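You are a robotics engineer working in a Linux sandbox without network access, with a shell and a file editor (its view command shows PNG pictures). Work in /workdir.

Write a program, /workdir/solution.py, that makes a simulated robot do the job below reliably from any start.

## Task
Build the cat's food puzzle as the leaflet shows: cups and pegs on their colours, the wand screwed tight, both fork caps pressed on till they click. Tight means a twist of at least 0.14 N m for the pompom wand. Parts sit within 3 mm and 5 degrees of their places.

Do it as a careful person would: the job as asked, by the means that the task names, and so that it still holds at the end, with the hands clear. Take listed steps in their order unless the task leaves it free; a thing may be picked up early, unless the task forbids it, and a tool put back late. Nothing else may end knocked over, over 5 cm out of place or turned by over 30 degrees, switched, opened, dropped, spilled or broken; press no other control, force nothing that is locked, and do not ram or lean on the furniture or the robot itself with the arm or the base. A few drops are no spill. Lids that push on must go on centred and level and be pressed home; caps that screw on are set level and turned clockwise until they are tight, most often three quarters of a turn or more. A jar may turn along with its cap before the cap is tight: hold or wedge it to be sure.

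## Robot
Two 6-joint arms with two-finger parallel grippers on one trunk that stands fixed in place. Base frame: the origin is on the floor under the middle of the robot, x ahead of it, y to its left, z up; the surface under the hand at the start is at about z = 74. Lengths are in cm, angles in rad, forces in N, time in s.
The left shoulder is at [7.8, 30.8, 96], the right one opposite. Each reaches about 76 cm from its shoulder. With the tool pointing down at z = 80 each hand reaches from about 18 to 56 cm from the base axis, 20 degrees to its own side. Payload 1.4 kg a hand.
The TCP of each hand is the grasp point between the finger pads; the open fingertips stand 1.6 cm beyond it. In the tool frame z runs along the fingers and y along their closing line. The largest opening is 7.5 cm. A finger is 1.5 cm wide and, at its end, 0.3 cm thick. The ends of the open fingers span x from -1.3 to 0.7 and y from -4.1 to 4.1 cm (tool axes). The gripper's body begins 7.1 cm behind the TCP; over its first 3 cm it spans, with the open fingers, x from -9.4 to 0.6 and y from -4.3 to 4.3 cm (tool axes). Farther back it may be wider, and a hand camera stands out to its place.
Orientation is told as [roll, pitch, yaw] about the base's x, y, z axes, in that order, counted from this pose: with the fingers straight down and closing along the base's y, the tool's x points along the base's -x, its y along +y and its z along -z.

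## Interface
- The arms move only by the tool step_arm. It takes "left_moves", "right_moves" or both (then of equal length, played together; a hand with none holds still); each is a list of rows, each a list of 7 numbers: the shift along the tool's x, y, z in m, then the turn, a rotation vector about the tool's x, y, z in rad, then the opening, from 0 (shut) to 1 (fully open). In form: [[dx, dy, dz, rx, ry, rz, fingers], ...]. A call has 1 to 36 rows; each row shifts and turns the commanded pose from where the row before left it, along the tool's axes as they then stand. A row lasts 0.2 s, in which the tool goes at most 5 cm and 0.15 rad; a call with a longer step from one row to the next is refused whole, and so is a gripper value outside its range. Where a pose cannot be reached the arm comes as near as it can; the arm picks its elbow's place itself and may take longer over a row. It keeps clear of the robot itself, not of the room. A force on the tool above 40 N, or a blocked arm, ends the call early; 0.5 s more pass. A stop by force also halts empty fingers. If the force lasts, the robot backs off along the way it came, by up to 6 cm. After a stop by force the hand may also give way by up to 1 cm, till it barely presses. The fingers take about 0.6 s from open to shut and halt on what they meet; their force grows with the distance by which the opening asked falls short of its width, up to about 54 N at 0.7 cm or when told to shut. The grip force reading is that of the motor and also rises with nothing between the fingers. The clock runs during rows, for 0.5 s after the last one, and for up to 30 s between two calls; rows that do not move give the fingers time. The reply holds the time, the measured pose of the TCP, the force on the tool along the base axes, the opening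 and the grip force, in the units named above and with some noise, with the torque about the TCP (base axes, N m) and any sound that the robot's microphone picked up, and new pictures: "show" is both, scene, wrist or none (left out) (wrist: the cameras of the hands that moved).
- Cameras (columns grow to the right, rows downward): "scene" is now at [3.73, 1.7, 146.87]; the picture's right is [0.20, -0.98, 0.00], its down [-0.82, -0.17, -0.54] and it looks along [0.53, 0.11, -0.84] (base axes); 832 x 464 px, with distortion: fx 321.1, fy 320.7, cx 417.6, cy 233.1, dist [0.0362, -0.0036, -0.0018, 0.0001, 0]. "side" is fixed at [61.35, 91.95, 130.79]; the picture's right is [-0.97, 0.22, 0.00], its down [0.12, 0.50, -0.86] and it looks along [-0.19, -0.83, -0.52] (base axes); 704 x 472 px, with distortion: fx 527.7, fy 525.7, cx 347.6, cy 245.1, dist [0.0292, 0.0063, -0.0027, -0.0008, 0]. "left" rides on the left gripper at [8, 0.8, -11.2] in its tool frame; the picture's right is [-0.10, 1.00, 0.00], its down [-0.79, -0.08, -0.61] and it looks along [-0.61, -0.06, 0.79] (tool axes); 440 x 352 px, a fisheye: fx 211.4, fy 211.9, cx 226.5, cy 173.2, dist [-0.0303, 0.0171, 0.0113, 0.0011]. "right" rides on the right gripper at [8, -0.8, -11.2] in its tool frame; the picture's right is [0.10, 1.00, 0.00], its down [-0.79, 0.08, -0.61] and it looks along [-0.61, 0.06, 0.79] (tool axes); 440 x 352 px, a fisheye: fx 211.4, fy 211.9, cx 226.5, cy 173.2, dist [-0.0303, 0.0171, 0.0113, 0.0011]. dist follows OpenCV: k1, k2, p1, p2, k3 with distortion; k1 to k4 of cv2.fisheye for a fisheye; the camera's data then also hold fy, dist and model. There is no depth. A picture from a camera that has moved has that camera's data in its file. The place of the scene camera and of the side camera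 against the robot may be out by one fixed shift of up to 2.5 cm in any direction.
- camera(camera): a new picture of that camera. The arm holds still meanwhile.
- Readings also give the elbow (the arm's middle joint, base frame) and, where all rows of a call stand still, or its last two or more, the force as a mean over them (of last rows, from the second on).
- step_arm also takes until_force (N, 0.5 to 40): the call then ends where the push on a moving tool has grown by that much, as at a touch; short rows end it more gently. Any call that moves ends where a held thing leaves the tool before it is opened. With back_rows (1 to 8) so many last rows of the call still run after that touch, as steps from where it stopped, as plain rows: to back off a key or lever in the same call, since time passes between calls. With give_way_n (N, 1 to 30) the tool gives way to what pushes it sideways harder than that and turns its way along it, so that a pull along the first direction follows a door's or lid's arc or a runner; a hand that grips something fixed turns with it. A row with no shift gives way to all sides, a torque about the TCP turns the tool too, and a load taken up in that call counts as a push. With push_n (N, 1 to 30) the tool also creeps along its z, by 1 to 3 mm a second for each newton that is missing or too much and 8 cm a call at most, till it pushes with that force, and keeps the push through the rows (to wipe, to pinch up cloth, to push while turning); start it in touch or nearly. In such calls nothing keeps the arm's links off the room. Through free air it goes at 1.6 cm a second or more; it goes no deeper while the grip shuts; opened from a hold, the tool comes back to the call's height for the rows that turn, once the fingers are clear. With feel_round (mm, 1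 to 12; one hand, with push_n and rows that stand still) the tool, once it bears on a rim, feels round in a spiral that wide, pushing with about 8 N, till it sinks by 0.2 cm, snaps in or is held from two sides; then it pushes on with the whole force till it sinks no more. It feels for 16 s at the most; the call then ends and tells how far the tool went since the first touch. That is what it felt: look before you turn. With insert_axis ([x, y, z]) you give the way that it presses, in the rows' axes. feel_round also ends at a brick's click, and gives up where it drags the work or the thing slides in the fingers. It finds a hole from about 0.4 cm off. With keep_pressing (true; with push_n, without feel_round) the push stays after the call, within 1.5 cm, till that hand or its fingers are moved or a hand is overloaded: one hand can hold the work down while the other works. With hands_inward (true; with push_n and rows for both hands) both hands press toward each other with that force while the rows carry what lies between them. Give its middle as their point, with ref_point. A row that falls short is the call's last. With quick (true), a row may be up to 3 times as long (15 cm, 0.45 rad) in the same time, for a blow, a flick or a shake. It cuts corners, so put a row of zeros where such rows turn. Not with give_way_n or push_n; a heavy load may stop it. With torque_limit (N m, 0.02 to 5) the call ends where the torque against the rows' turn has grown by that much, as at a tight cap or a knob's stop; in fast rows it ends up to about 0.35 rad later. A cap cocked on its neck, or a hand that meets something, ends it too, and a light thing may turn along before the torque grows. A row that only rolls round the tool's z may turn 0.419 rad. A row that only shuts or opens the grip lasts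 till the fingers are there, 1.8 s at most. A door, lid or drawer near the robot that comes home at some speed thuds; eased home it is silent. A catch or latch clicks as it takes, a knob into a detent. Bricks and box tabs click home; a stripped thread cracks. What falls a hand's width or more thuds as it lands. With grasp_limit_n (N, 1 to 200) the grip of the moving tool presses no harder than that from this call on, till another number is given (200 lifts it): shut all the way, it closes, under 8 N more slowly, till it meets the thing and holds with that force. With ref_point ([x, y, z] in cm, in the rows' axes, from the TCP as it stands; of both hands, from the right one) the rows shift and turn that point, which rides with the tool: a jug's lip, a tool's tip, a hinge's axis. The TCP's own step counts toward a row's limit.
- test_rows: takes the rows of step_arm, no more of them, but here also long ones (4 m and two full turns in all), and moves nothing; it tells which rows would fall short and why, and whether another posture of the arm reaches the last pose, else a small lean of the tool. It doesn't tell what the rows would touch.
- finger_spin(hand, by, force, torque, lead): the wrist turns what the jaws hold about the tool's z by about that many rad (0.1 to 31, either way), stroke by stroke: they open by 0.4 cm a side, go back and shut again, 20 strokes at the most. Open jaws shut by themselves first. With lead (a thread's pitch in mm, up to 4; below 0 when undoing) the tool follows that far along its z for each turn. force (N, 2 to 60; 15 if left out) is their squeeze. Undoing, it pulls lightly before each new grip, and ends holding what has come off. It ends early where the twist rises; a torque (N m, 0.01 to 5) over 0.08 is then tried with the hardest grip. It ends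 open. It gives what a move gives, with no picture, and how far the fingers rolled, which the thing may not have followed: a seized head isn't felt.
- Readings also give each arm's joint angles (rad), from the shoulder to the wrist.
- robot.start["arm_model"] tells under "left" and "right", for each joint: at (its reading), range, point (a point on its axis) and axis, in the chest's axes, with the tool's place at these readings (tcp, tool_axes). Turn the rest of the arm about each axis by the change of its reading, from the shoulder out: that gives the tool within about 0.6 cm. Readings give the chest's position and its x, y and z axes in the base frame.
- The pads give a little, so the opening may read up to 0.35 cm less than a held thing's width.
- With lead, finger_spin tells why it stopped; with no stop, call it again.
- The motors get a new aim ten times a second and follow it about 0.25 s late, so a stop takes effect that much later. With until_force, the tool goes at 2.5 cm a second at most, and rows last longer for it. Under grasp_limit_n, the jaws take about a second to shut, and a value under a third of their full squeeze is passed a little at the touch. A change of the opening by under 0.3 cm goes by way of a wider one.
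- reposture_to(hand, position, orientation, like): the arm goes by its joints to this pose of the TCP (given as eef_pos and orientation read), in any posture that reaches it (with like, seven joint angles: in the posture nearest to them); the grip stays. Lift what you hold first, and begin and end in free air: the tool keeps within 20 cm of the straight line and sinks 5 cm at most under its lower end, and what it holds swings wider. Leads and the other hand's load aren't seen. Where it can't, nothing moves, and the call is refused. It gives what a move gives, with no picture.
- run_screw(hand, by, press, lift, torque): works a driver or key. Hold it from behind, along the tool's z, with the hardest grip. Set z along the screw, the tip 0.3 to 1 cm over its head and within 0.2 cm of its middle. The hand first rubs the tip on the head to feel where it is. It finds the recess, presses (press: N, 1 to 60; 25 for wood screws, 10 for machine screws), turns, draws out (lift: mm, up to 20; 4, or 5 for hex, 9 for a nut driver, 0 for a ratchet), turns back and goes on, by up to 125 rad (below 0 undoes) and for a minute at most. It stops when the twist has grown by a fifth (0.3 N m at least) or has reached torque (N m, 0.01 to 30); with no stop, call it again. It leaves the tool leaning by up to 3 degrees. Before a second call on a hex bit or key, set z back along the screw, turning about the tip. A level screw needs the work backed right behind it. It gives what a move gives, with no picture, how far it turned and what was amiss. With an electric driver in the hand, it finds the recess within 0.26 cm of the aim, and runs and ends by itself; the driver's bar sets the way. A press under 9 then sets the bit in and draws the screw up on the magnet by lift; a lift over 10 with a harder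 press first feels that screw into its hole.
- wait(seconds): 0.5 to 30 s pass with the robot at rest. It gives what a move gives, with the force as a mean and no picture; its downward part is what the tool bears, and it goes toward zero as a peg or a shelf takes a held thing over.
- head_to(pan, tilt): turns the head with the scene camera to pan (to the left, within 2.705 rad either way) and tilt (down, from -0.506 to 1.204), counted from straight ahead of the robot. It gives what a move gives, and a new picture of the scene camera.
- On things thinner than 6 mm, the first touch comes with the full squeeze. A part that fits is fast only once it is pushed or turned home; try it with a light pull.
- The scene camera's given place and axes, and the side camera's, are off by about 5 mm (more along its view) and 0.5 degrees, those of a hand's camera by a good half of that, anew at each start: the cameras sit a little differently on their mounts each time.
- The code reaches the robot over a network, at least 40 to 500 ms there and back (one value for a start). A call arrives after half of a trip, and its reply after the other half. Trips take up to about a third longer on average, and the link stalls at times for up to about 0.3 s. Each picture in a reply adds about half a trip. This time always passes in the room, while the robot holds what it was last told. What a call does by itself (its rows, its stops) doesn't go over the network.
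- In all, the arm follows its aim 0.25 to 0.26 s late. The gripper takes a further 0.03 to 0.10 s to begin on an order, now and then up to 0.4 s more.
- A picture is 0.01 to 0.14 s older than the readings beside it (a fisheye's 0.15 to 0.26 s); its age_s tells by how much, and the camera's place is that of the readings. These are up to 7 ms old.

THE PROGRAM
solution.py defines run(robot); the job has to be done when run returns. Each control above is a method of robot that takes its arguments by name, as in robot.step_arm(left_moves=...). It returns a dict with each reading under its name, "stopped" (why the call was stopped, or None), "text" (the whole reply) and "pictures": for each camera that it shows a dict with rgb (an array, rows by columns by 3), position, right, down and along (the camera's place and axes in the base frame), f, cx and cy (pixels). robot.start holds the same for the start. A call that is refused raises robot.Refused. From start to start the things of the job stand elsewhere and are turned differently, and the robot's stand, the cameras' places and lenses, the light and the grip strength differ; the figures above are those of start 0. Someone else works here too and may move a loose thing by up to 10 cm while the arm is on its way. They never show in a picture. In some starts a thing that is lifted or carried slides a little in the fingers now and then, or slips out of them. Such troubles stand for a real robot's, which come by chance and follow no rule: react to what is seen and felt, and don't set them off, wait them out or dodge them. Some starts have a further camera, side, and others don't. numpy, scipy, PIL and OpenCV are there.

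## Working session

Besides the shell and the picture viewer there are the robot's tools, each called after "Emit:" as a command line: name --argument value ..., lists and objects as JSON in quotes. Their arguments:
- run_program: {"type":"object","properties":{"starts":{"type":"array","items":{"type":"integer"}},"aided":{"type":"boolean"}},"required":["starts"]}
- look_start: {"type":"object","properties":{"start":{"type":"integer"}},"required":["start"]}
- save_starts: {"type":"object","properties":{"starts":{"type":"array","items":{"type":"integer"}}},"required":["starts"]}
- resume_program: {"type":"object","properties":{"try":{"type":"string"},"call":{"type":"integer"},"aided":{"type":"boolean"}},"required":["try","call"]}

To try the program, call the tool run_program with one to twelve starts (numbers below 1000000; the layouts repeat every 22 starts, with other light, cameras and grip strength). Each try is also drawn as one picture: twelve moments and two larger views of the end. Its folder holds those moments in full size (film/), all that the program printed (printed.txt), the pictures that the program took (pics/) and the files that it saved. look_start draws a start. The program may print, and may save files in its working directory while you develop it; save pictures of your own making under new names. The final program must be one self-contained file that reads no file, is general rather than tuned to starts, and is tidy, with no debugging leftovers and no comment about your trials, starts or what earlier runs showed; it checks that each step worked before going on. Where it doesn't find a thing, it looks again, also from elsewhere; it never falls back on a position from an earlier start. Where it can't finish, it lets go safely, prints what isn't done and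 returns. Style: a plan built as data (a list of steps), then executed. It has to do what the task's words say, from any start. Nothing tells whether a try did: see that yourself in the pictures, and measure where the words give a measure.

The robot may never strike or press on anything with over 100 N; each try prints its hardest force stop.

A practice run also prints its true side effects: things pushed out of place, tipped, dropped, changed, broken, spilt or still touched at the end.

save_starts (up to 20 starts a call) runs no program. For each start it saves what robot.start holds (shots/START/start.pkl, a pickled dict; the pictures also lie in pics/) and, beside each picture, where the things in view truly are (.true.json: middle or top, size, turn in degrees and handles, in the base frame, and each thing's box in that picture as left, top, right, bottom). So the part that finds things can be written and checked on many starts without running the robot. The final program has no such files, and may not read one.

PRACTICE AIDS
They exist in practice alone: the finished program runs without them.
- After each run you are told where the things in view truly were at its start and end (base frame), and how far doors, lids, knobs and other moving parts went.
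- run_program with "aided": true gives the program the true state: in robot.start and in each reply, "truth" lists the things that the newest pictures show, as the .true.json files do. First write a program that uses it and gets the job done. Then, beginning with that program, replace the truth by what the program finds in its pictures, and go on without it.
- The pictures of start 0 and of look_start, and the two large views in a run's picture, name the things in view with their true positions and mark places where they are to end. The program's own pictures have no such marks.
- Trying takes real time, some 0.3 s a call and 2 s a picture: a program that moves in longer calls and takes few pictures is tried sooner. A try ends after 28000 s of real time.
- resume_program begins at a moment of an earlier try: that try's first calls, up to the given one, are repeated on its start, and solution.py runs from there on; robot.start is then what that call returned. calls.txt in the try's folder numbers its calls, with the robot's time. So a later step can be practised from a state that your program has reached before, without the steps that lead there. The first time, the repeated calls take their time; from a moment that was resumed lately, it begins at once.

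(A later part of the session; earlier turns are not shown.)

```bash
cd /workdir && cat src/c_vision.py src/d_world.py
```

```text
# ----------------------------------------------------------------------------- pictures


class View:
    """One picture with its lens, and the camera's pose as told (given) and as it is believed to be (T)."""

    def __init__(self, picture):
        self.rgb = np.asarray(picture["rgb"])
        self.image = self.rgb.astype(np.float32)
        U, _, V = np.linalg.svd(np.array([picture["right"], picture["down"], picture["along"]], float).T)
        self.given = pose(U @ V, picture["position"])
        self.T = self.given.copy()
        self.f = np.array([picture["f"], picture.get("fy", picture["f"])], float)
        self.centre = np.array([picture["cx"], picture["cy"]], float)
        self.k = np.r_[np.asarray(picture.get("dist", ()), float), np.zeros(5)][:5]
        self.fisheye = picture.get("model") == "fisheye"
        self.size = np.array(self.rgb.shape[1::-1])
        self.tones = tone(cv2.GaussianBlur(self.image, (0, 0), 0.9)).astype(np.float32)

    @property
    def eye(self):
        return self.T[:3, 3]

    def project(self, points):
        Q, k = (np.asarray(points, float) - self.eye) @ self.T[:3, :3], self.k
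        if self.fisheye:
            r = np.hypot(Q[..., 0], Q[..., 1]) + 1e-9
            t = np.arctan2(r, Q[..., 2])
            s = t * t
            flat = Q[..., :2] * (t * (1 + s * (k[0] + s * (k[1] + s * (k[2] + s * k[3])))) / r)[..., None]
        else:
            depth = np.maximum(Q[..., 2], 1e-3)
            x, y = np.clip(Q[..., 0] / depth, -2, 2), np.clip(Q[..., 1] / depth, -2, 2)
            s = x * x + y * y
            d = 1 + s * (k[0] + s * (k[1] + s * k[4]))
            flat = np.stack([x * d + 2 * k[2] * x * y + k[3] * (s + 2 * x * x),
                             y * d + k[2] * (s + 2 * y * y) + 2 * k[3] * x * y], -1)
        return flat * self.f + self.centre

    def rays(self, pixels):
        m, k = (np.asarray(pixels, float) - self.centre) / self.f, self.k
        if self.fisheye:
            d = np.linalg.norm(m, axis=-1, keepdims=True) + 1e-9
            t = d
            for _ in range(6):
                s = t * t
                t = d / (1 + s * (k[0] + s * (k[1] + s * (k[2] + s * k[3]))))
            local = np.concatenate([m / d * np.sin(t), np.cos(t)], -1)
        else:
            m = cv2.undistortPoints(m.reshape(-1, 1, 2), np.eye(3), k).reshape(m.shape)
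            local = unit(np.concatenate([m, np.ones(m.shape[:-1] + (1,))], -1))
        return local @ self.T[:3, :3].T

    def on_level(self, pixels, z):
        d = self.rays(pixels)
        return self.eye + d * ((z - self.eye[2]) / np.minimum(d[..., 2], -1e-3))[..., None]

    def shows(self, pixels, border=4):
        inside = ((pixels > border) & (pixels < self.size - 1 - border)).all(-1)
        return inside & (np.linalg.norm(pixels - self.centre, axis=-1) < 226 - border) if self.fisheye else inside

    def sample(self, pixels, image=None, how=cv2.INTER_CUBIC):
        image = self.image if image is None else image
        grid = pixels.reshape(-1, pixels.shape[-2], 2).astype(np.float32)
        values = cv2.remap(image, grid, None, how, borderMode=cv2.BORDER_REPLICATE)
        return values.reshape(pixels.shape[:-1] + image.shape[2:])


def tone(rgb):
    """Log colour as two hue axes and a brightness axis. Differences of tones don't depend on the light's colour."""
    return np.log(np.clip(rgb, 0, 255) + 10.0) @ TONE_AXES


TONE_AXES = np.array([[0.707, 0.408, 0.26], [-0.707, 0.408, 0.26], [0.0, -0.816, 0.26]])


def cast(eye, rays, things, swell=0.0):
    """For each ray: how far off it meets the first thing, that thing's index (-1: none) and its colour."""
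    far = np.where(rays[:, 2] < -1e-3, (TABLE - eye[2]) / np.minimum(rays[:, 2], -1e-3), 1e4)
    hit = np.full(len(rays), -1)
    colour = np.tile(np.array(COLOURS["table"], float), (len(rays), 1))
    for i, thing in enumerate(things):
        pad = swell if thing.vague else 0.0
        start, d = apply(inv(thing.T), eye), rays @ thing.T[:3, :3]
        for solid in thing.shape.solids:
            to = solid.middle - start
            near = np.flatnonzero(d @ to > math.sqrt(max(to @ to - (solid.radius + pad) ** 2, 0)) - 1e-6 - (norm(to) < solid.radius + pad) * 1e3)
            if not len(near):
                continue
            slope = d[near] @ solid.planes[:, :3].T
            t = -(solid.planes[:, :3] @ start + solid.planes[:, 3] - pad) / np.where(abs(slope) < 1e-9, 1e-9, slope)
            enter, leave = np.where(slope < 0, t, -1e9).max(1), np.where(slope >= 0, t, 1e9).min(1)
            first = (enter < leave) & (enter > 0) & (enter < far[near])
            near = near[first]
            far[near], hit[near], colour[near] = enter[first], i, COLOURS[solid.colour or thing.colour]
    return far, hit, colour


@dataclass
class Outline:
    """Points on a thing's visible edges (in its own frame), the edges' normals in the picture and the tone step across them."""
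    thing: object
    points: np.ndarray
    normals: np.ndarray
    steps: np.ndarray
    pixels: np.ndarray = None
    found: np.ndarray = None
    like: np.ndarray = None

    def misses(self, view):
        return np.sum((view.project(apply(self.thing.T, self.points)) - self.pixels) * self.normals, 1)

    def agreeing(self, view, within=0.9):
        return self.found & (abs(self.misses(view)) < within) if len(self.points) else np.zeros(0, bool)


def outline(view, thing, things):
    """What should show of a thing's silhouette and markings among all the things."""
    local, tangent, outward, marked = thing.shape.edges(apply(inv(thing.T), view.eye))
    R = thing.T[:3, :3]
    points = apply(thing.T, local)
    pixels = view.project(points)
    along = view.project(points + 0.02 * tangent @ R.T) - pixels
    normals = unit(along[:, ::-1] * [1, -1])
    normals *= np.sign(np.sum(normals * (view.project(points + 0.02 * outward @ R.T) - pixels), 1))[:, None]
    keep = view.shows(pixels) & ((points - view.eye) @ view.T[:3, 2] > 1)
    cell = np.c_[np.floor(pixels / 2.5), np.round(np.arctan2(normals[:, 1], normals[:, 0]) / 1.6)]
    keep = np.flatnonzero(keep)[np.unique(cell[keep], axis=0, return_index=True)[1]]
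    local, points, pixels, normals, marked = local[keep], points[keep], pixels[keep], normals[keep], marked[keep]
    if not len(local):
        return Outline(thing, local, normals, marked, pixels, np.zeros(0, bool))
    things = [thing] + [t for t in things if t is not thing]
    rays = view.rays(pixels + np.array([0, -1.2, 2.0])[:, None, None] * normals)
    far, hit, colour = (a.reshape((3, -1) + a.shape[1:]) for a in cast(view.eye, rays.reshape(-1, 3), things, 0.25))
    vague = np.array([t.vague for t in things] + [False])[hit]
    depth = np.linalg.norm(points - view.eye, axis=1)
    plain = ~marked.any(1)
    steps = np.where(plain[:, None], tone(colour[1]) - tone(colour[2]), marked)
    keep = (far[0] > depth - 0.25) & (hit[1] == 0) & ~vague[2] & (np.linalg.norm(steps, axis=1) > 0.09)
    keep &= np.where(plain, (hit[2] <= 0) | (far[2] > depth - 0.8), hit[2] == 0)
    return Outline(thing, local[keep], normals[keep], steps[keep], pixels[keep], np.zeros(keep.sum(), bool))


def likeness(seen, wanted):
    """How well tone steps in the picture match the wanted ones, from 0 to about 1."""
    size = np.linalg.norm(wanted, axis=-1)
    along = np.sum(seen * wanted, -1) / size
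    return np.clip(along / np.minimum(0.7 * size, 0.35), 0, 1.3) * np.clip(along / (np.linalg.norm(seen, axis=-1) + 0.02), 0, 1) ** 2


def match(view, line, reach):
    """Moves each of an outline's pixels across its edge, by up to reach, to where the picture shows that edge."""
    if not len(line.points):
        return line
    s = np.arange(-reach - 2.5, reach + 2.51, 0.5)
    across = line.pixels[:, None] + s[:, None] * line.normals[:, None]
    side = (line.normals[:, ::-1] * [1, -1])[:, None]
    profile = np.clip(sum(view.sample(across + k * side) for k in (-0.8, 0, 0.8)) / 3, 0, 255)
    tones = tone(profile)
    step = tones[:, :-6] - tones[:, 6:]
    like = likeness(step, line.steps[:, None])
    strength = np.linalg.norm(step, axis=-1)
    score = like * (0.7 + 0.3 * strength / (strength.max(1, keepdims=True) + 1e-6)) * np.exp(-0.5 * (s[3:-3] / (0.9 * reach)) ** 2)
    rows, j = np.arange(len(score)), score.argmax(1)
    slope = -gaussian_filter1d(np.einsum("nsc,nc->ns", profile, profile[rows, j] - profile[rows, j + 6]), 1.3, axis=1, order=1)
    near = np.clip(j[:, None] + 3 + np.arange(-3, 4), 1, len(s) - 2)
    k = near[rows, slope[rows[:, None], near].argmax(1)]
    a, b, c = slope[rows, k - 1], slope[rows, k], slope[rows, k + 1]
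    offset = s[k] + 0.5 * np.clip(0.5 * (a - c) / (a - 2 * b + c - 1e-12), -1, 1)
    line.pixels = line.pixels + offset[:, None] * line.normals
    line.like = np.minimum(like[rows, j], 1)
    line.found = (line.like > 0.28) & (b >= a) & (b >= c)
    return line


def seek(view, line, about, spread, tries=1500, rounds=4):
    """Searches for the twist of a thing about a point that lays its outline best on the picture.

    The columns of spread are the twists it may take, each as long as is likely. Returns their weights and the score."""
    best, score = np.zeros(spread.shape[1]), 0.0
    if len(line.points) < 6:
        return best, score
    dice = np.random.default_rng(0)
    some = dice.permutation(len(line.points))[:150]
    points, normals, steps = apply(line.thing.T, line.points[some]) - about, line.normals[some], line.steps[some]
    for k in range(rounds):
        weights = np.vstack([best, best + dice.normal(size=(tries, len(best))) * 1.2 * 0.4**k])
        twists = weights @ spread.T
        pixels = view.project(about + points @ Rotation.from_rotvec(twists[:, :3]).as_matrix().transpose(0, 2, 1) + twists[:, None, 3:])
        gap = max(1.3, 2.6 - 0.5 * k)
        inside, outside = (view.sample(pixels + s * gap * normals, view.tones, cv2.INTER_LINEAR) for s in (-1, 1))
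        scores = (likeness(inside - outside, steps) * view.shows(pixels)).mean(1) - 0.003 * np.sum(weights**2, 1)
        best, score = weights[scores.argmax()], scores.max()
    return best, score


def levers(view, line, about):
    """How each miss of an outline grows with a twist of its thing about a point."""
    points = apply(line.thing.T, line.points)
    here = view.project(points)
    pull = np.stack([np.sum((view.project(points + 0.01 * e) - here) * line.normals, 1) for e in np.eye(3)], 1) / 0.01
    return np.c_[np.cross(points - about, pull), pull]


def trust(view, line, reach):
    """Weights of an outline's points in a fit: those far off count little, and many count as fewer."""
    scale = max(0.45, reach / 5)
    return line.found / (1 + (line.misses(view) / scale) ** 2) ** 1.5 / (scale**2 * max(1.5, math.sqrt(line.found.sum()) / 5))


def fit(views, thing, things, freedom, reaches=(6, 4, 2.5, 2)):
    """Fits a thing's pose to pictures. The columns of freedom are the twists it may take, each as long as is likely.

    Returns the share of its outline that the pictures bear out, and the number of those points."""
    start, x = thing.T, np.zeros(freedom.shape[1])
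    for reach in reaches:
        lines = [(view, match(view, outline(view, thing, things), reach)) for view in views]
        lines = [(view, line) for view, line in lines if len(line.points)]
        for _ in range(4):
            H, g = np.eye(len(x)), x.copy()
            for view, line in lines:
                J, w = levers(view, line, thing.T[:3, 3]) @ freedom, trust(view, line, reach)
                H += J.T @ (J * w[:, None])
                g += J.T @ (w * line.misses(view))
            x = x - np.linalg.solve(H, g)
            thing.T = nudged(start, freedom @ x)
    good = sum(int(line.agreeing(view).sum()) for view, line in lines)
    return good / max(1, sum(len(line.points) for _, line in lines)), good


# ----------------------------------------------------------------------------- what is known


def sagged(q, errors):
    """True joint angles from read ones: each joint has an offset, and four of them give under the arm's weight."""
    forearm = q[1] + q[2] - math.pi / 2
    hand = math.cos(forearm + q[3]) * math.sin(q[4])
    load = [0, math.sin(q[1]) + 0.8 * math.cos(forearm) + 0.3 * hand, math.cos(forearm) + 0.4 * hand, hand,
            math.sin(forearm + q[3]) * math.cos(q[4]), 0]
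    return q + errors[:6] + load * np.r_[0, errors[6:10], 0]


def slopes(function, x):
    """The twists of a pose for a unit change of each of its arguments."""
    here = function(x)
    return np.array([between(here, function(x + 1e-4 * e)) for e in np.eye(len(x))]).T / 1e-4


def level_freedom(shift, turn):
    return np.diag([0, 0, turn, shift, shift, 0.0])[:, 2:5]


class World:
    """The things on the table, and one joint estimate of the errors of arms and cameras and of the places of board and holder."""

    SLOTS = {"left": slice(0, 16), "right": slice(16, 32), "head": slice(32, 38), "board": slice(38, 41), "holder": slice(41, 44)}

    def __init__(self):
        arm = [0.04] * 6 + [0.015] * 4 + [0.004] * 3 + [0.25] * 3
        self.x = np.zeros(44)
        self.cov = np.diag(np.r_[arm, arm, [0.01] * 3, [1.5] * 3, [0.1, 3, 3] * 2] ** 2)
        self.board, self.holder = Thing("board", SHAPES["board"], "wood"), Thing("holder", SHAPES["holder"], "dark")
        self.leaflet = Thing("leaflet", SHAPES["leaflet"], "paper")
        self.parts = []

    @property
    def bases(self):
        return [t for t in (self.board, self.holder) if t.T is not None]

    def things(self, without=()):
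        return [t for t in (self.board, self.holder, self.leaflet, *self.parts) if t.T is not None and t not in without]

    def arrange(self):
        for base in self.bases:
            yaw, x, y = self.x[self.SLOTS[base.kind]]
            base.T = at(x, y, TABLE, yaw)
        for part in self.parts:
            if part.carrier is not None:
                part.T = part.carrier.T @ part.local

    def loosen(self, base, shift, turn, T=None):
        """Allows for the board or the holder having moved by about so much, or to about T."""
        slot = self.SLOTS[base.kind]
        self.cov[slot, slot] += np.diag([turn, shift, shift]) ** 2
        if T is not None:
            self.x[slot], base.T = (heading(T), T[0, 3], T[1, 3]), T
            self.arrange()

    def errors(self, source, x=None):
        return (self.x if x is None else x)[self.SLOTS[source]]

    def absorb(self, view, camera, wobble, anchors, things, search=False):
        """Updates the estimate from the edges of the anchors in a picture, and sets the picture's pose.

        camera gives that pose from the estimate, and wobble is the covariance of what a single picture adds to it.
        Returns for each anchor how many points of its outline the picture bears out, and how many should show."""
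        x0, n = self.x.copy(), len(self.x)
        cov = block_diag(self.cov, wobble)
        moves_camera = np.c_[slopes(camera, x0), np.eye(6)]
        z = np.zeros(n + 6)

        def place():
            self.x = x0 + z[:n]
            self.arrange()
            view.T = nudged(camera(self.x), z[n:])

        def moves(thing):
            """The twist of a thing against the camera, about the camera, for a change of each unknown."""
            twists = -moves_camera
            if thing.kind in self.SLOTS:
                twists[2:5, self.SLOTS[thing.kind]] += np.eye(3)
                twists[3:, self.SLOTS[thing.kind].start] += np.cross(UP, view.eye - thing.T[:3, 3])
            return twists

        place()
        if search:
            line = max((outline(view, t, things) for t in anchors), key=lambda line: len(line.points) * (1 + (line.thing is self.board)))
            M = moves(line.thing)
            spread = np.linalg.cholesky(M @ cov @ M.T)
            z = cov @ M.T @ np.linalg.solve(spread.T, seek(view, line, view.eye, spread)[0])
            place()
        prior = H = np.linalg.inv(cov)
        for reach in (5, 3, 2):
            lines = [match(view, outline(view, t, things), reach) for t in anchors]
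            for _ in range(3):
                H, g = prior.copy(), prior @ z
                for line in lines:
                    if line.found.sum() > 8:
                        J, w = levers(view, line, view.eye) @ moves(line.thing), trust(view, line, reach)
                        H += J.T @ (J * w[:, None])
                        g += J.T @ (w * line.misses(view))
                z = z - np.linalg.solve(H, g)
                place()
        counts = [(int(line.agreeing(view).sum()), len(line.points)) for line in lines]
        if all(good > 0.3 * shown for good, shown in counts if shown > 60):
            self.cov = np.linalg.inv(H)[:n, :n]
        else:
            z = np.zeros(n + 6)
            place()
        return counts
```

```bash
cd /workdir && cat src/e_find.py src/f_plan.py
```

```text
# ----------------------------------------------------------------------------- finding things


def resting(kind, R):
    """The pose of a thing that is turned by R and lies on the table, with its middle over the origin."""
    shape = SHAPES[kind]
    return pose(R, np.r_[-(R @ shape.middle)[:2], TABLE - (shape.corners @ R[2]).min()])


UPRIGHT, LYING = np.eye(3), ry(math.pi / 2)
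RESTS = {kind: [resting(kind, R) for R in turns] for kind, turns in {
    "wand": [UPRIGHT], "fork": [UPRIGHT, LYING], "drum": [UPRIGHT], "cap": [UPRIGHT], "short peg": [UPRIGHT, LYING],
    "tall peg": [UPRIGHT, LYING], "fence": [UPRIGHT, LYING], "cup": [UPRIGHT, LYING], "lid": [UPRIGHT]}.items()}
ROUND = ("wand", "short peg", "tall peg", "cup", "lid")
CELL = 0.3
AREA = np.stack(np.meshgrid(np.arange(17, 88, CELL), np.arange(-68, 78, CELL), indexing="ij"), -1)


def upright(T):
    return T[2, 2] > 0.95


def table_map(view, height):
    """The picture as seen from above at a height over the table, in tones against the table's own."""
    pixels = view.project(np.dstack([AREA, np.full(AREA.shape[:2], TABLE + height)]))
    tones, shown = view.sample(pixels, view.tones, cv2.INTER_LINEAR), view.shows(pixels)
    inner = shown & (abs(AREA - (50, 8)) < (26, 52)).all(-1)
    return (tones - np.median(tones[inner], 0)) * shown[..., None] if inner.any() else tones * 0


def blobs(view, colour, radius, height, count):
    """The places where a patch of this colour and about this radius stands out most."""
    tones, wanted = table_map(view, height), tone(np.array(COLOURS[colour])) - tone(np.array(COLOURS["table"]))
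    along = tones @ unit(wanted)
    like = np.clip(along / norm(wanted), 0, 1) * np.clip(along / (np.linalg.norm(tones, axis=-1) + 0.02), 0, 1) ** 6
    stands_out = cv2.GaussianBlur(like, (0, 0), 0.6 * radius / CELL) - cv2.GaussianBlur(like, (0, 0), 1.3 * radius / CELL)
    peaks = (stands_out == cv2.dilate(stands_out, np.ones((9, 9)))) & (stands_out > 0.02)
    return AREA[peaks][np.argsort(-stands_out[peaks])][:count]


def shown_well(view, thing, things):
    """How well a picture bears out a thing at its pose, from 0 to about 1."""
    line = match(view, outline(view, thing, things), 2)
    if len(line.points) < 8:
        return 0.0
    return np.sum(line.found * np.sqrt(line.like) * np.exp(-0.5 * line.misses(view) ** 2)) / (len(line.points) + 3)


def best_pose(view, thing, things, guesses, spread, tries=60, keep=3):
    """Tries out guesses of a thing's pose, each within its spread, and fits the likeliest. Returns the best score and pose."""
    probe, rough, fitted = Thing(thing.kind, thing.shape, thing.colour), [], [(0.0, None)]
    things = [t for t in things if t is not thing]
    for guess in guesses:
        probe.T = guess
        weights, score = seek(view, outline(view, probe, things), guess[:3, 3], spread, tries, 3)
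        rough.append((score * (1 if upright(guess) else 0.8), nudged(guess, spread @ weights)))
    for _, probe.T in sorted(rough, key=lambda entry: -entry[0])[:keep]:
        fit([view], probe, things, spread, (3, 2))
        fitted.append((shown_well(view, probe, things) * (1 if upright(probe.T) else 0.92), probe.T))
    return max(fitted, key=lambda entry: entry[0])


def ways_to_lie(kind, place, fallen):
    """The poses in which a part may rest on the table at a place."""
    for rest in RESTS[kind] if fallen or "peg" in kind else RESTS[kind][:1]:
        turns = 1 if kind in ROUND and upright(rest) else 8 if upright(rest) else 16
        for k in range(turns):
            yield at(*place, 0, k * math.pi / 8) @ rest


def find_on_table(view, part, things, fallen=False, near=None, within=14.0):
    """Looks for a part on the table, apart from the other things. Returns the best score and pose."""
    others = [t for t in things if t is not part]
    height = 2.1 if part.kind == "drum" else min(1.1, part.shape.middle[2])
    places = blobs(view, part.colour, min(2.6, 0.7 * part.shape.radius), height, 80)
    points = np.c_[places, np.full(len(places), TABLE + height)]
    free = cast(view.eye, unit(points - view.eye), others)[0] > np.linalg.norm(points - view.eye, axis=1) + 0.3
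    for other in others:
        free &= other.shape.distance(apply(inv(other.T), points)) > (1.0 if other.kind == part.kind else 0.2)
    if near is not None:
        free &= np.linalg.norm(places - near[:2], axis=1) < within
    found = [(0.0, None)]
    for place in places[free][:5]:
        spread = level_freedom(0.22 * part.shape.radius, 0.15)
        found.append(best_pose(view, part, others, ways_to_lie(part.kind, place, fallen), spread, keep=4))
        if found[-1][0] > 0.65:
            break
    return max(found, key=lambda entry: entry[0])


def find_base(view, base):
    """Looks for the board, or for the holder with its usual load. Returns the best score and pose."""
    solids = list(base.shape.solids)
    if base.kind == "holder":
        solids += [Solid(apply(T, solid.corners), colour) for kind, colour in (("fence", "teal"), ("fork", "fork"))
                   for T in HOLDER_PLACES[kind] for solid in SHAPES[kind].solids[:1]]
    probe, found = Thing(base.kind, Shape(solids, [base.shape.markings]), base.colour), [(0.0, None)]
    for place in blobs(view, base.colour, 9, 2, 6):
        guesses = [at(*place, TABLE, yaw) for yaw in np.arange(0, 2 * math.pi, 12 * DEG)]
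        spread = np.c_[level_freedom(2, 0.07), np.r_[0, 0, 0, 1.5 * unit(guesses[0][:3, 3] - view.eye)]]
        score, T = best_pose(view, probe, [], guesses, spread, 150)
        if T is not None:
            guesses = [at(T[0, 3], T[1, 3], TABLE, heading(T) + k * math.pi / 2) for k in range(4)]
            found += [(score, T), best_pose(view, probe, [], guesses, spread * [1, 2, 2, 1], 2000)]
        if max(score for score, _ in found) > 0.65:
            break
    score, T = max(found, key=lambda entry: entry[0])
    return score, None if T is None else at(T[0, 3], T[1, 3], TABLE, heading(T))


def find_leaflet(view, leaflet, things):
    guesses = [at(x, y, TABLE) for x in range(58, 86, 6) for y in range(-24, 41, 8)]
    return best_pose(view, leaflet, things, guesses, level_freedom(3, 0.1), 150)


# ----------------------------------------------------------------------------- grasps and routes

PLINTH = Thing("plinth", Shape([box((-20, 16.5), 44, (TABLE, 85.6), spacing=9)]), "robot", np.eye(4), True)
TIP = 1.6


@functools.cache
def hand_balls(side, width):
    """The hand as balls (x, y, z, radius) in the tool's frame."""
    balls = []
    for z in np.arange(TIP, -5.3, -0.5):
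        thick, back = np.interp(-z, (-1.6, 0.5, 2.5, 5.3), (0.3, 0.6, 1.3, 2.9)), z - 2.1
        balls += [(x, s * (width / 2 + y), z, 0) for x in np.linspace(back, 0.6, round(1.7 - back)) for y in (0, thick) for s in (-1, 1)]
    half = max(4.2, width / 2 + 2.7)
    balls += [(x, y, z, 0.7) for x in np.linspace(-9.1, 0.3, 8) for y in np.linspace(-half, half, 8) for z in (-5.8, -7.4, -9.0)
              if z > -6 or abs(y) == half or abs(x + 4.4) > 4.5]
    balls += [(-4.4, 0, z, 3.5) for z in (-11, -13.5, -16, -19)] + [(x, 0, -19.5, 4.0) for x in (-7.5, -10)]
    balls += [(x, 0.1 * x * SIDE[side], -12.5, 1.1) for x in (0, 1.7, 3.4, 5.1, 6.5)] + [(8.8, 0.8 * SIDE[side], -12.4, 2.0)]
    return np.array(balls, float)


def placed(balls, T):
    return np.c_[apply(T, balls[:, :3]), balls[:, 3]]


def arm_balls(side, T):
    _, elbow, wrist = forward(side, joints(side, T)[0])
    return np.array([(*(wrist + (elbow - wrist) * t), 4.5) for t in (0, 0.15, 0.3, 0.5)])


def clearance(balls, things, most=2.5):
    """The least gap between the balls and the things or the table."""
    gap = min(most, (balls[:, 2] - balls[:, 3]).min() - TABLE)
    low, high = (balls[:, :3] - balls[:, 3:]).min(0), (balls[:, :3] + balls[:, 3:]).max(0)
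    for thing in things:
        middle, within = thing.middle, thing.shape.radius + most
        if norm(middle - np.clip(middle, low, high)) < within:
            near = balls[np.linalg.norm(balls[:, :3] - middle, axis=1) - balls[:, 3] < within]
            if len(near):
                gap = min(gap, (thing.shape.distance(apply(inv(thing.T), near[:, :3])) - near[:, 3]).min())
    return gap


@dataclass
class Grasp:
    """The tool's pose in a part's frame, the width that it holds, how much wider it opens, and what speaks against it."""
    G: np.ndarray
    width: float
    play: float
    cost: float = 0.0


def grasps_for(kind):
    def leaning(yaw, point, width, play, cost=0.0, tilts=(-30, -15, 0, 10, 20, 30, 37, 44, 50, 55, 60)):
        return [Grasp(pose(tool_axes(yaw * DEG, t * DEG), point), width, play, cost) for t in tilts]

    def shallow(tilt, z):
        """For a lying peg: the fingertips end just short of the table."""
        out = TIP * abs(math.sin(tilt * DEG)) + 0.6 * abs(math.cos(tilt * DEG)) - 0.6
        return leaning(0, (-math.copysign(out, tilt), 0, z), 1.6, 1.2, 0.5, (tilt,))

    if kind == "wand":
        return leaning(0, (0, 0, 11.5), 2.7, 1.8, tilts=(0, 10, 20, 30, 37, 44, 50, 55, 60))
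    if kind == "fork":
        return leaning(90, (0, 0, 5.2), 1.0, 1.6) + leaning(0, (0, 0, 5.6), 3.6, 1.4, 0.1)
    if kind == "fence":
        return [g for y in (0, -2.2, 2.2) for g in leaning(90, (0, y, 3.3), 0.6, 1.4, 0.3 * abs(y))]
    if kind == "cup":
        return leaning(0, (0, 0, 3.2), 4.1, 1.2)
    if kind == "lid":
        return leaning(0, (0, 0, 2.95), 1.5, 1.6)
    if kind == "cap":
        return leaning(0, (0, 0, 1.9), 4.2, 1.4) + [g for y in (0, -1.0) for g in leaning(90, (0, y, 1.9), 1.6, 1.0, 0.3 * abs(y))]
    if kind == "drum":
        return leaning(0, (0, 0, 0.2), 4.9, 1.6)
    z = 3.4 if kind == "short peg" else 5.2
    return leaning(0, (0, 0, z), 1.6, 1.4) + [g for t in (45, 52, 60, 70, 80, 90, 105, 120) for s in (-1, 1) for g in shallow(s * t, z)]


GRASPS = {kind: grasps_for(kind) for kind in RESTS}


@dataclass
class Seat:
    """A place for a part: its pose on the carrier (none: in the room), and how far it sinks on its way in."""
    local: np.ndarray
    carrier: Thing = None
    depth: float = 0.0
    cost: float = 0.0

    @property
    def T(self):
        return self.local if self.carrier is None else self.carrier.T @ self.local


def symmetries(kind, T):
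    """The turns that leave a part at this pose as good as it is."""
    if kind in ROUND:
        return np.array([at(0, 0, 0, k * 10 * DEG) for k in range(36)])
    spins = range(-60, 61, 10) if kind == "drum" and T[2, 3] > TABLE + 5 else (0,)
    return np.array([pose(rz(yaw) @ rx(spin * DEG)) for yaw in (0, math.pi) for spin in spins])


def rise(part, T, tool):
    """How far the hand must rise from a grasp for the fingertips to be above the part."""
    return max(2.0, apply(T, part.shape.corners)[:, 2].max() - tool[2, 3] + 1.7) + 1.0


class Choice:
    """The ways in which one hand can hold a part at one place with given grasps. Obstacles are looked at only on demand."""

    def __init__(self, world, side, part, T, grasps):
        self.side, self.part, self.T, self.grasps = side, part, T, grasps
        self.things = world.things(without=[part]) + [PLINTH]
        self.variants = T @ symmetries(part.kind, T)
        self.tools = self.variants[None] @ np.array([g.G for g in grasps])[:, None]
        above = self.tools.copy()
        above[..., 2, 3] += 4.5
        offsets = world.errors(side)[:6]
        spare = np.minimum(room(side, self.tools, offsets), room(side, above, offsets) + 0.2)
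        lean = np.arccos(np.clip(-self.tools[..., 2, 2], -1, 1))
        askew = joints(side, self.tools)[0][..., 4:] - (math.pi / 2, 0)
        self.costs = 4 * np.exp(-np.maximum(spare, 0) / 1.2) + 0.6 * lean**2 + 0.1 * np.sum(askew**2, -1) + abs(self.tools[..., 2, 1])
        level = abs(self.tools[..., 2, 1]) < (0.9 if part.kind == "drum" else 0.12)
        self.costs[(spare < 0.25) | ~level] = np.inf
        self.checked = np.zeros(self.costs.shape, bool)

    def bounds(self):
        return self.costs.min(1)

    def settle(self, g):
        """Looks at the obstacles until the best variant for grasp g is known, and returns its index."""
        while True:
            s = self.costs[g].argmin()
            if self.checked[g, s] or np.isinf(self.costs[g, s]):
                return s
            grasp, tool = self.grasps[g], self.tools[g, s]
            hand = np.vstack([placed(hand_balls(self.side, round(grasp.width + grasp.play, 1)), tool), arm_balls(self.side, tool)])
            gap = clearance(np.vstack([hand + (0, 0, h, 0) for h in (0, 1.5, 3.5, 6)]), self.things, 1.2)
            self.costs[g, s] += 3 * math.exp(-gap / 0.3) if gap > 0.08 else np.inf
            self.checked[g, s] = True


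def resting_places(world, part):
    """Where a part can be put down on its way: free holes and slots, and free parts of the table."""
    others = world.things(without=[part])
    seats = []
    if "peg" in part.kind:
        seats += [Seat(T, world.holder, 1.1, 1.0) for T in HOLDER_PLACES["tall peg"]]
        seats += [Seat(at(*p, BOARD_TOP - 1.1), world.board, 1.1, 1.0) for holes in PEG_HOLES.values() for p in holes]
    seats = [s for s in seats if all(norm(t.T[:3, 3] - s.T[:3, 3]) > 1.5 for t in others) and norm(part.T[:3, 3] - s.T[:3, 3]) > 1.5]
    spots = np.array([(x, y, TABLE + 1) for x in range(27, 62, 3) for y in range(-42, 46, 3)], float)
    gaps = np.min([t.shape.distance(apply(inv(t.T), spots)) for t in others], 0) - min(part.shape.radius, 4.5)
    rests = RESTS[part.kind] if "peg" in part.kind and not upright(part.T) else RESTS[part.kind][:1]
    taken = []
    for i in np.argsort(abs(spots[:, 1]) - 3 * np.minimum(gaps, 4)):
        if gaps[i] > 1.5 and all(norm(spots[i] - p) > 7 for p in taken) and len(taken) < 16:
            taken.append(spots[i])
            for rest in rests:
                topples = upright(rest) and part.kind in ("wand", "fork", "fence", "short peg", "tall peg")
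                yaws = (0,) if part.kind in ROUND and upright(rest) else range(0, 180 if upright(rest) else 360, 30)
                seats += [Seat(at(*spots[i, :2], 0, yaw * DEG) @ rest, cost=1.0 + 3 * topples + 3 / gaps[i]) for yaw in yaws]
    return seats


@dataclass
class Leg:
    """One carry: the hand, its grasp, the turn of the part's frame that the grasp refers to, and where the part goes."""
    side: str
    grasp: Grasp
    turn: np.ndarray
    seat: Seat


def route(world, part, goal, shunned=()):
    """The cheapest way to bring a part to its seat in up to three carries: its cost and its legs."""
    grasps = GRASPS[part.kind]
    seats = [Seat(part.T), goal]
    choices = [[Choice(world, side, part, seat.T, grasps) for side in SIDE] for seat in seats]
    penalty = np.array([[g.cost + 2 * sum(side == s and g is tried for s, tried in shunned) for g in grasps] for side in SIDE]).ravel()
    best = (np.inf, [])
    for carries in (1, 2, 3):
        if best[0] < 3.0 * carries - 1:
            break
        if carries == 2:
            seats += resting_places(world, part)
            choices += [[Choice(world, side, part, seat.T, grasps) for side in SIDE] for seat in seats[2:]]
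        table = np.array([np.concatenate([c.bounds() for c in pair]) for pair in choices])
        stay = np.array([np.inf, np.inf] + [seat.cost for seat in seats[2:]])
        while True:
            first, last = (table + table[0] + penalty).min(1) + stay, (table + table[1] + penalty).min(1) + stay
            if carries == 1:
                stops = []
            elif carries == 2:
                stops = [np.argmin(first + last - np.where(np.isinf(stay), 0, stay))]
            else:
                a, b = np.argsort(first)[:40], np.argsort(last)[:40]
                i, j = np.unravel_index((first[a, None] + last[b] + (table[a, None] + table[b] + penalty).min(2)).argmin(), (len(a), len(b)))
                stops = [a[i], b[j]]
            path, total, legs, before = [0, *stops, 1], stay[stops].sum(), [], table.copy()
            for start, end in zip(path, path[1:]):
                costs = before[start] + before[end] + penalty
                total += costs.min()
                hand, g = divmod(costs.argmin(), len(grasps))
                for node in (end, start):
                    variant = choices[node][hand].variants[choices[node][hand].settle(g)]
                    table[node, costs.argmin()] = choices[node][hand].costs[g].min()
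                legs.append(Leg(list(SIDE)[hand], grasps[g], inv(seats[start].T) @ variant, seats[end]))
            if total >= best[0]:
                break
            if np.array_equal(table, before):
                best = (total, legs)
                break
    return best
```

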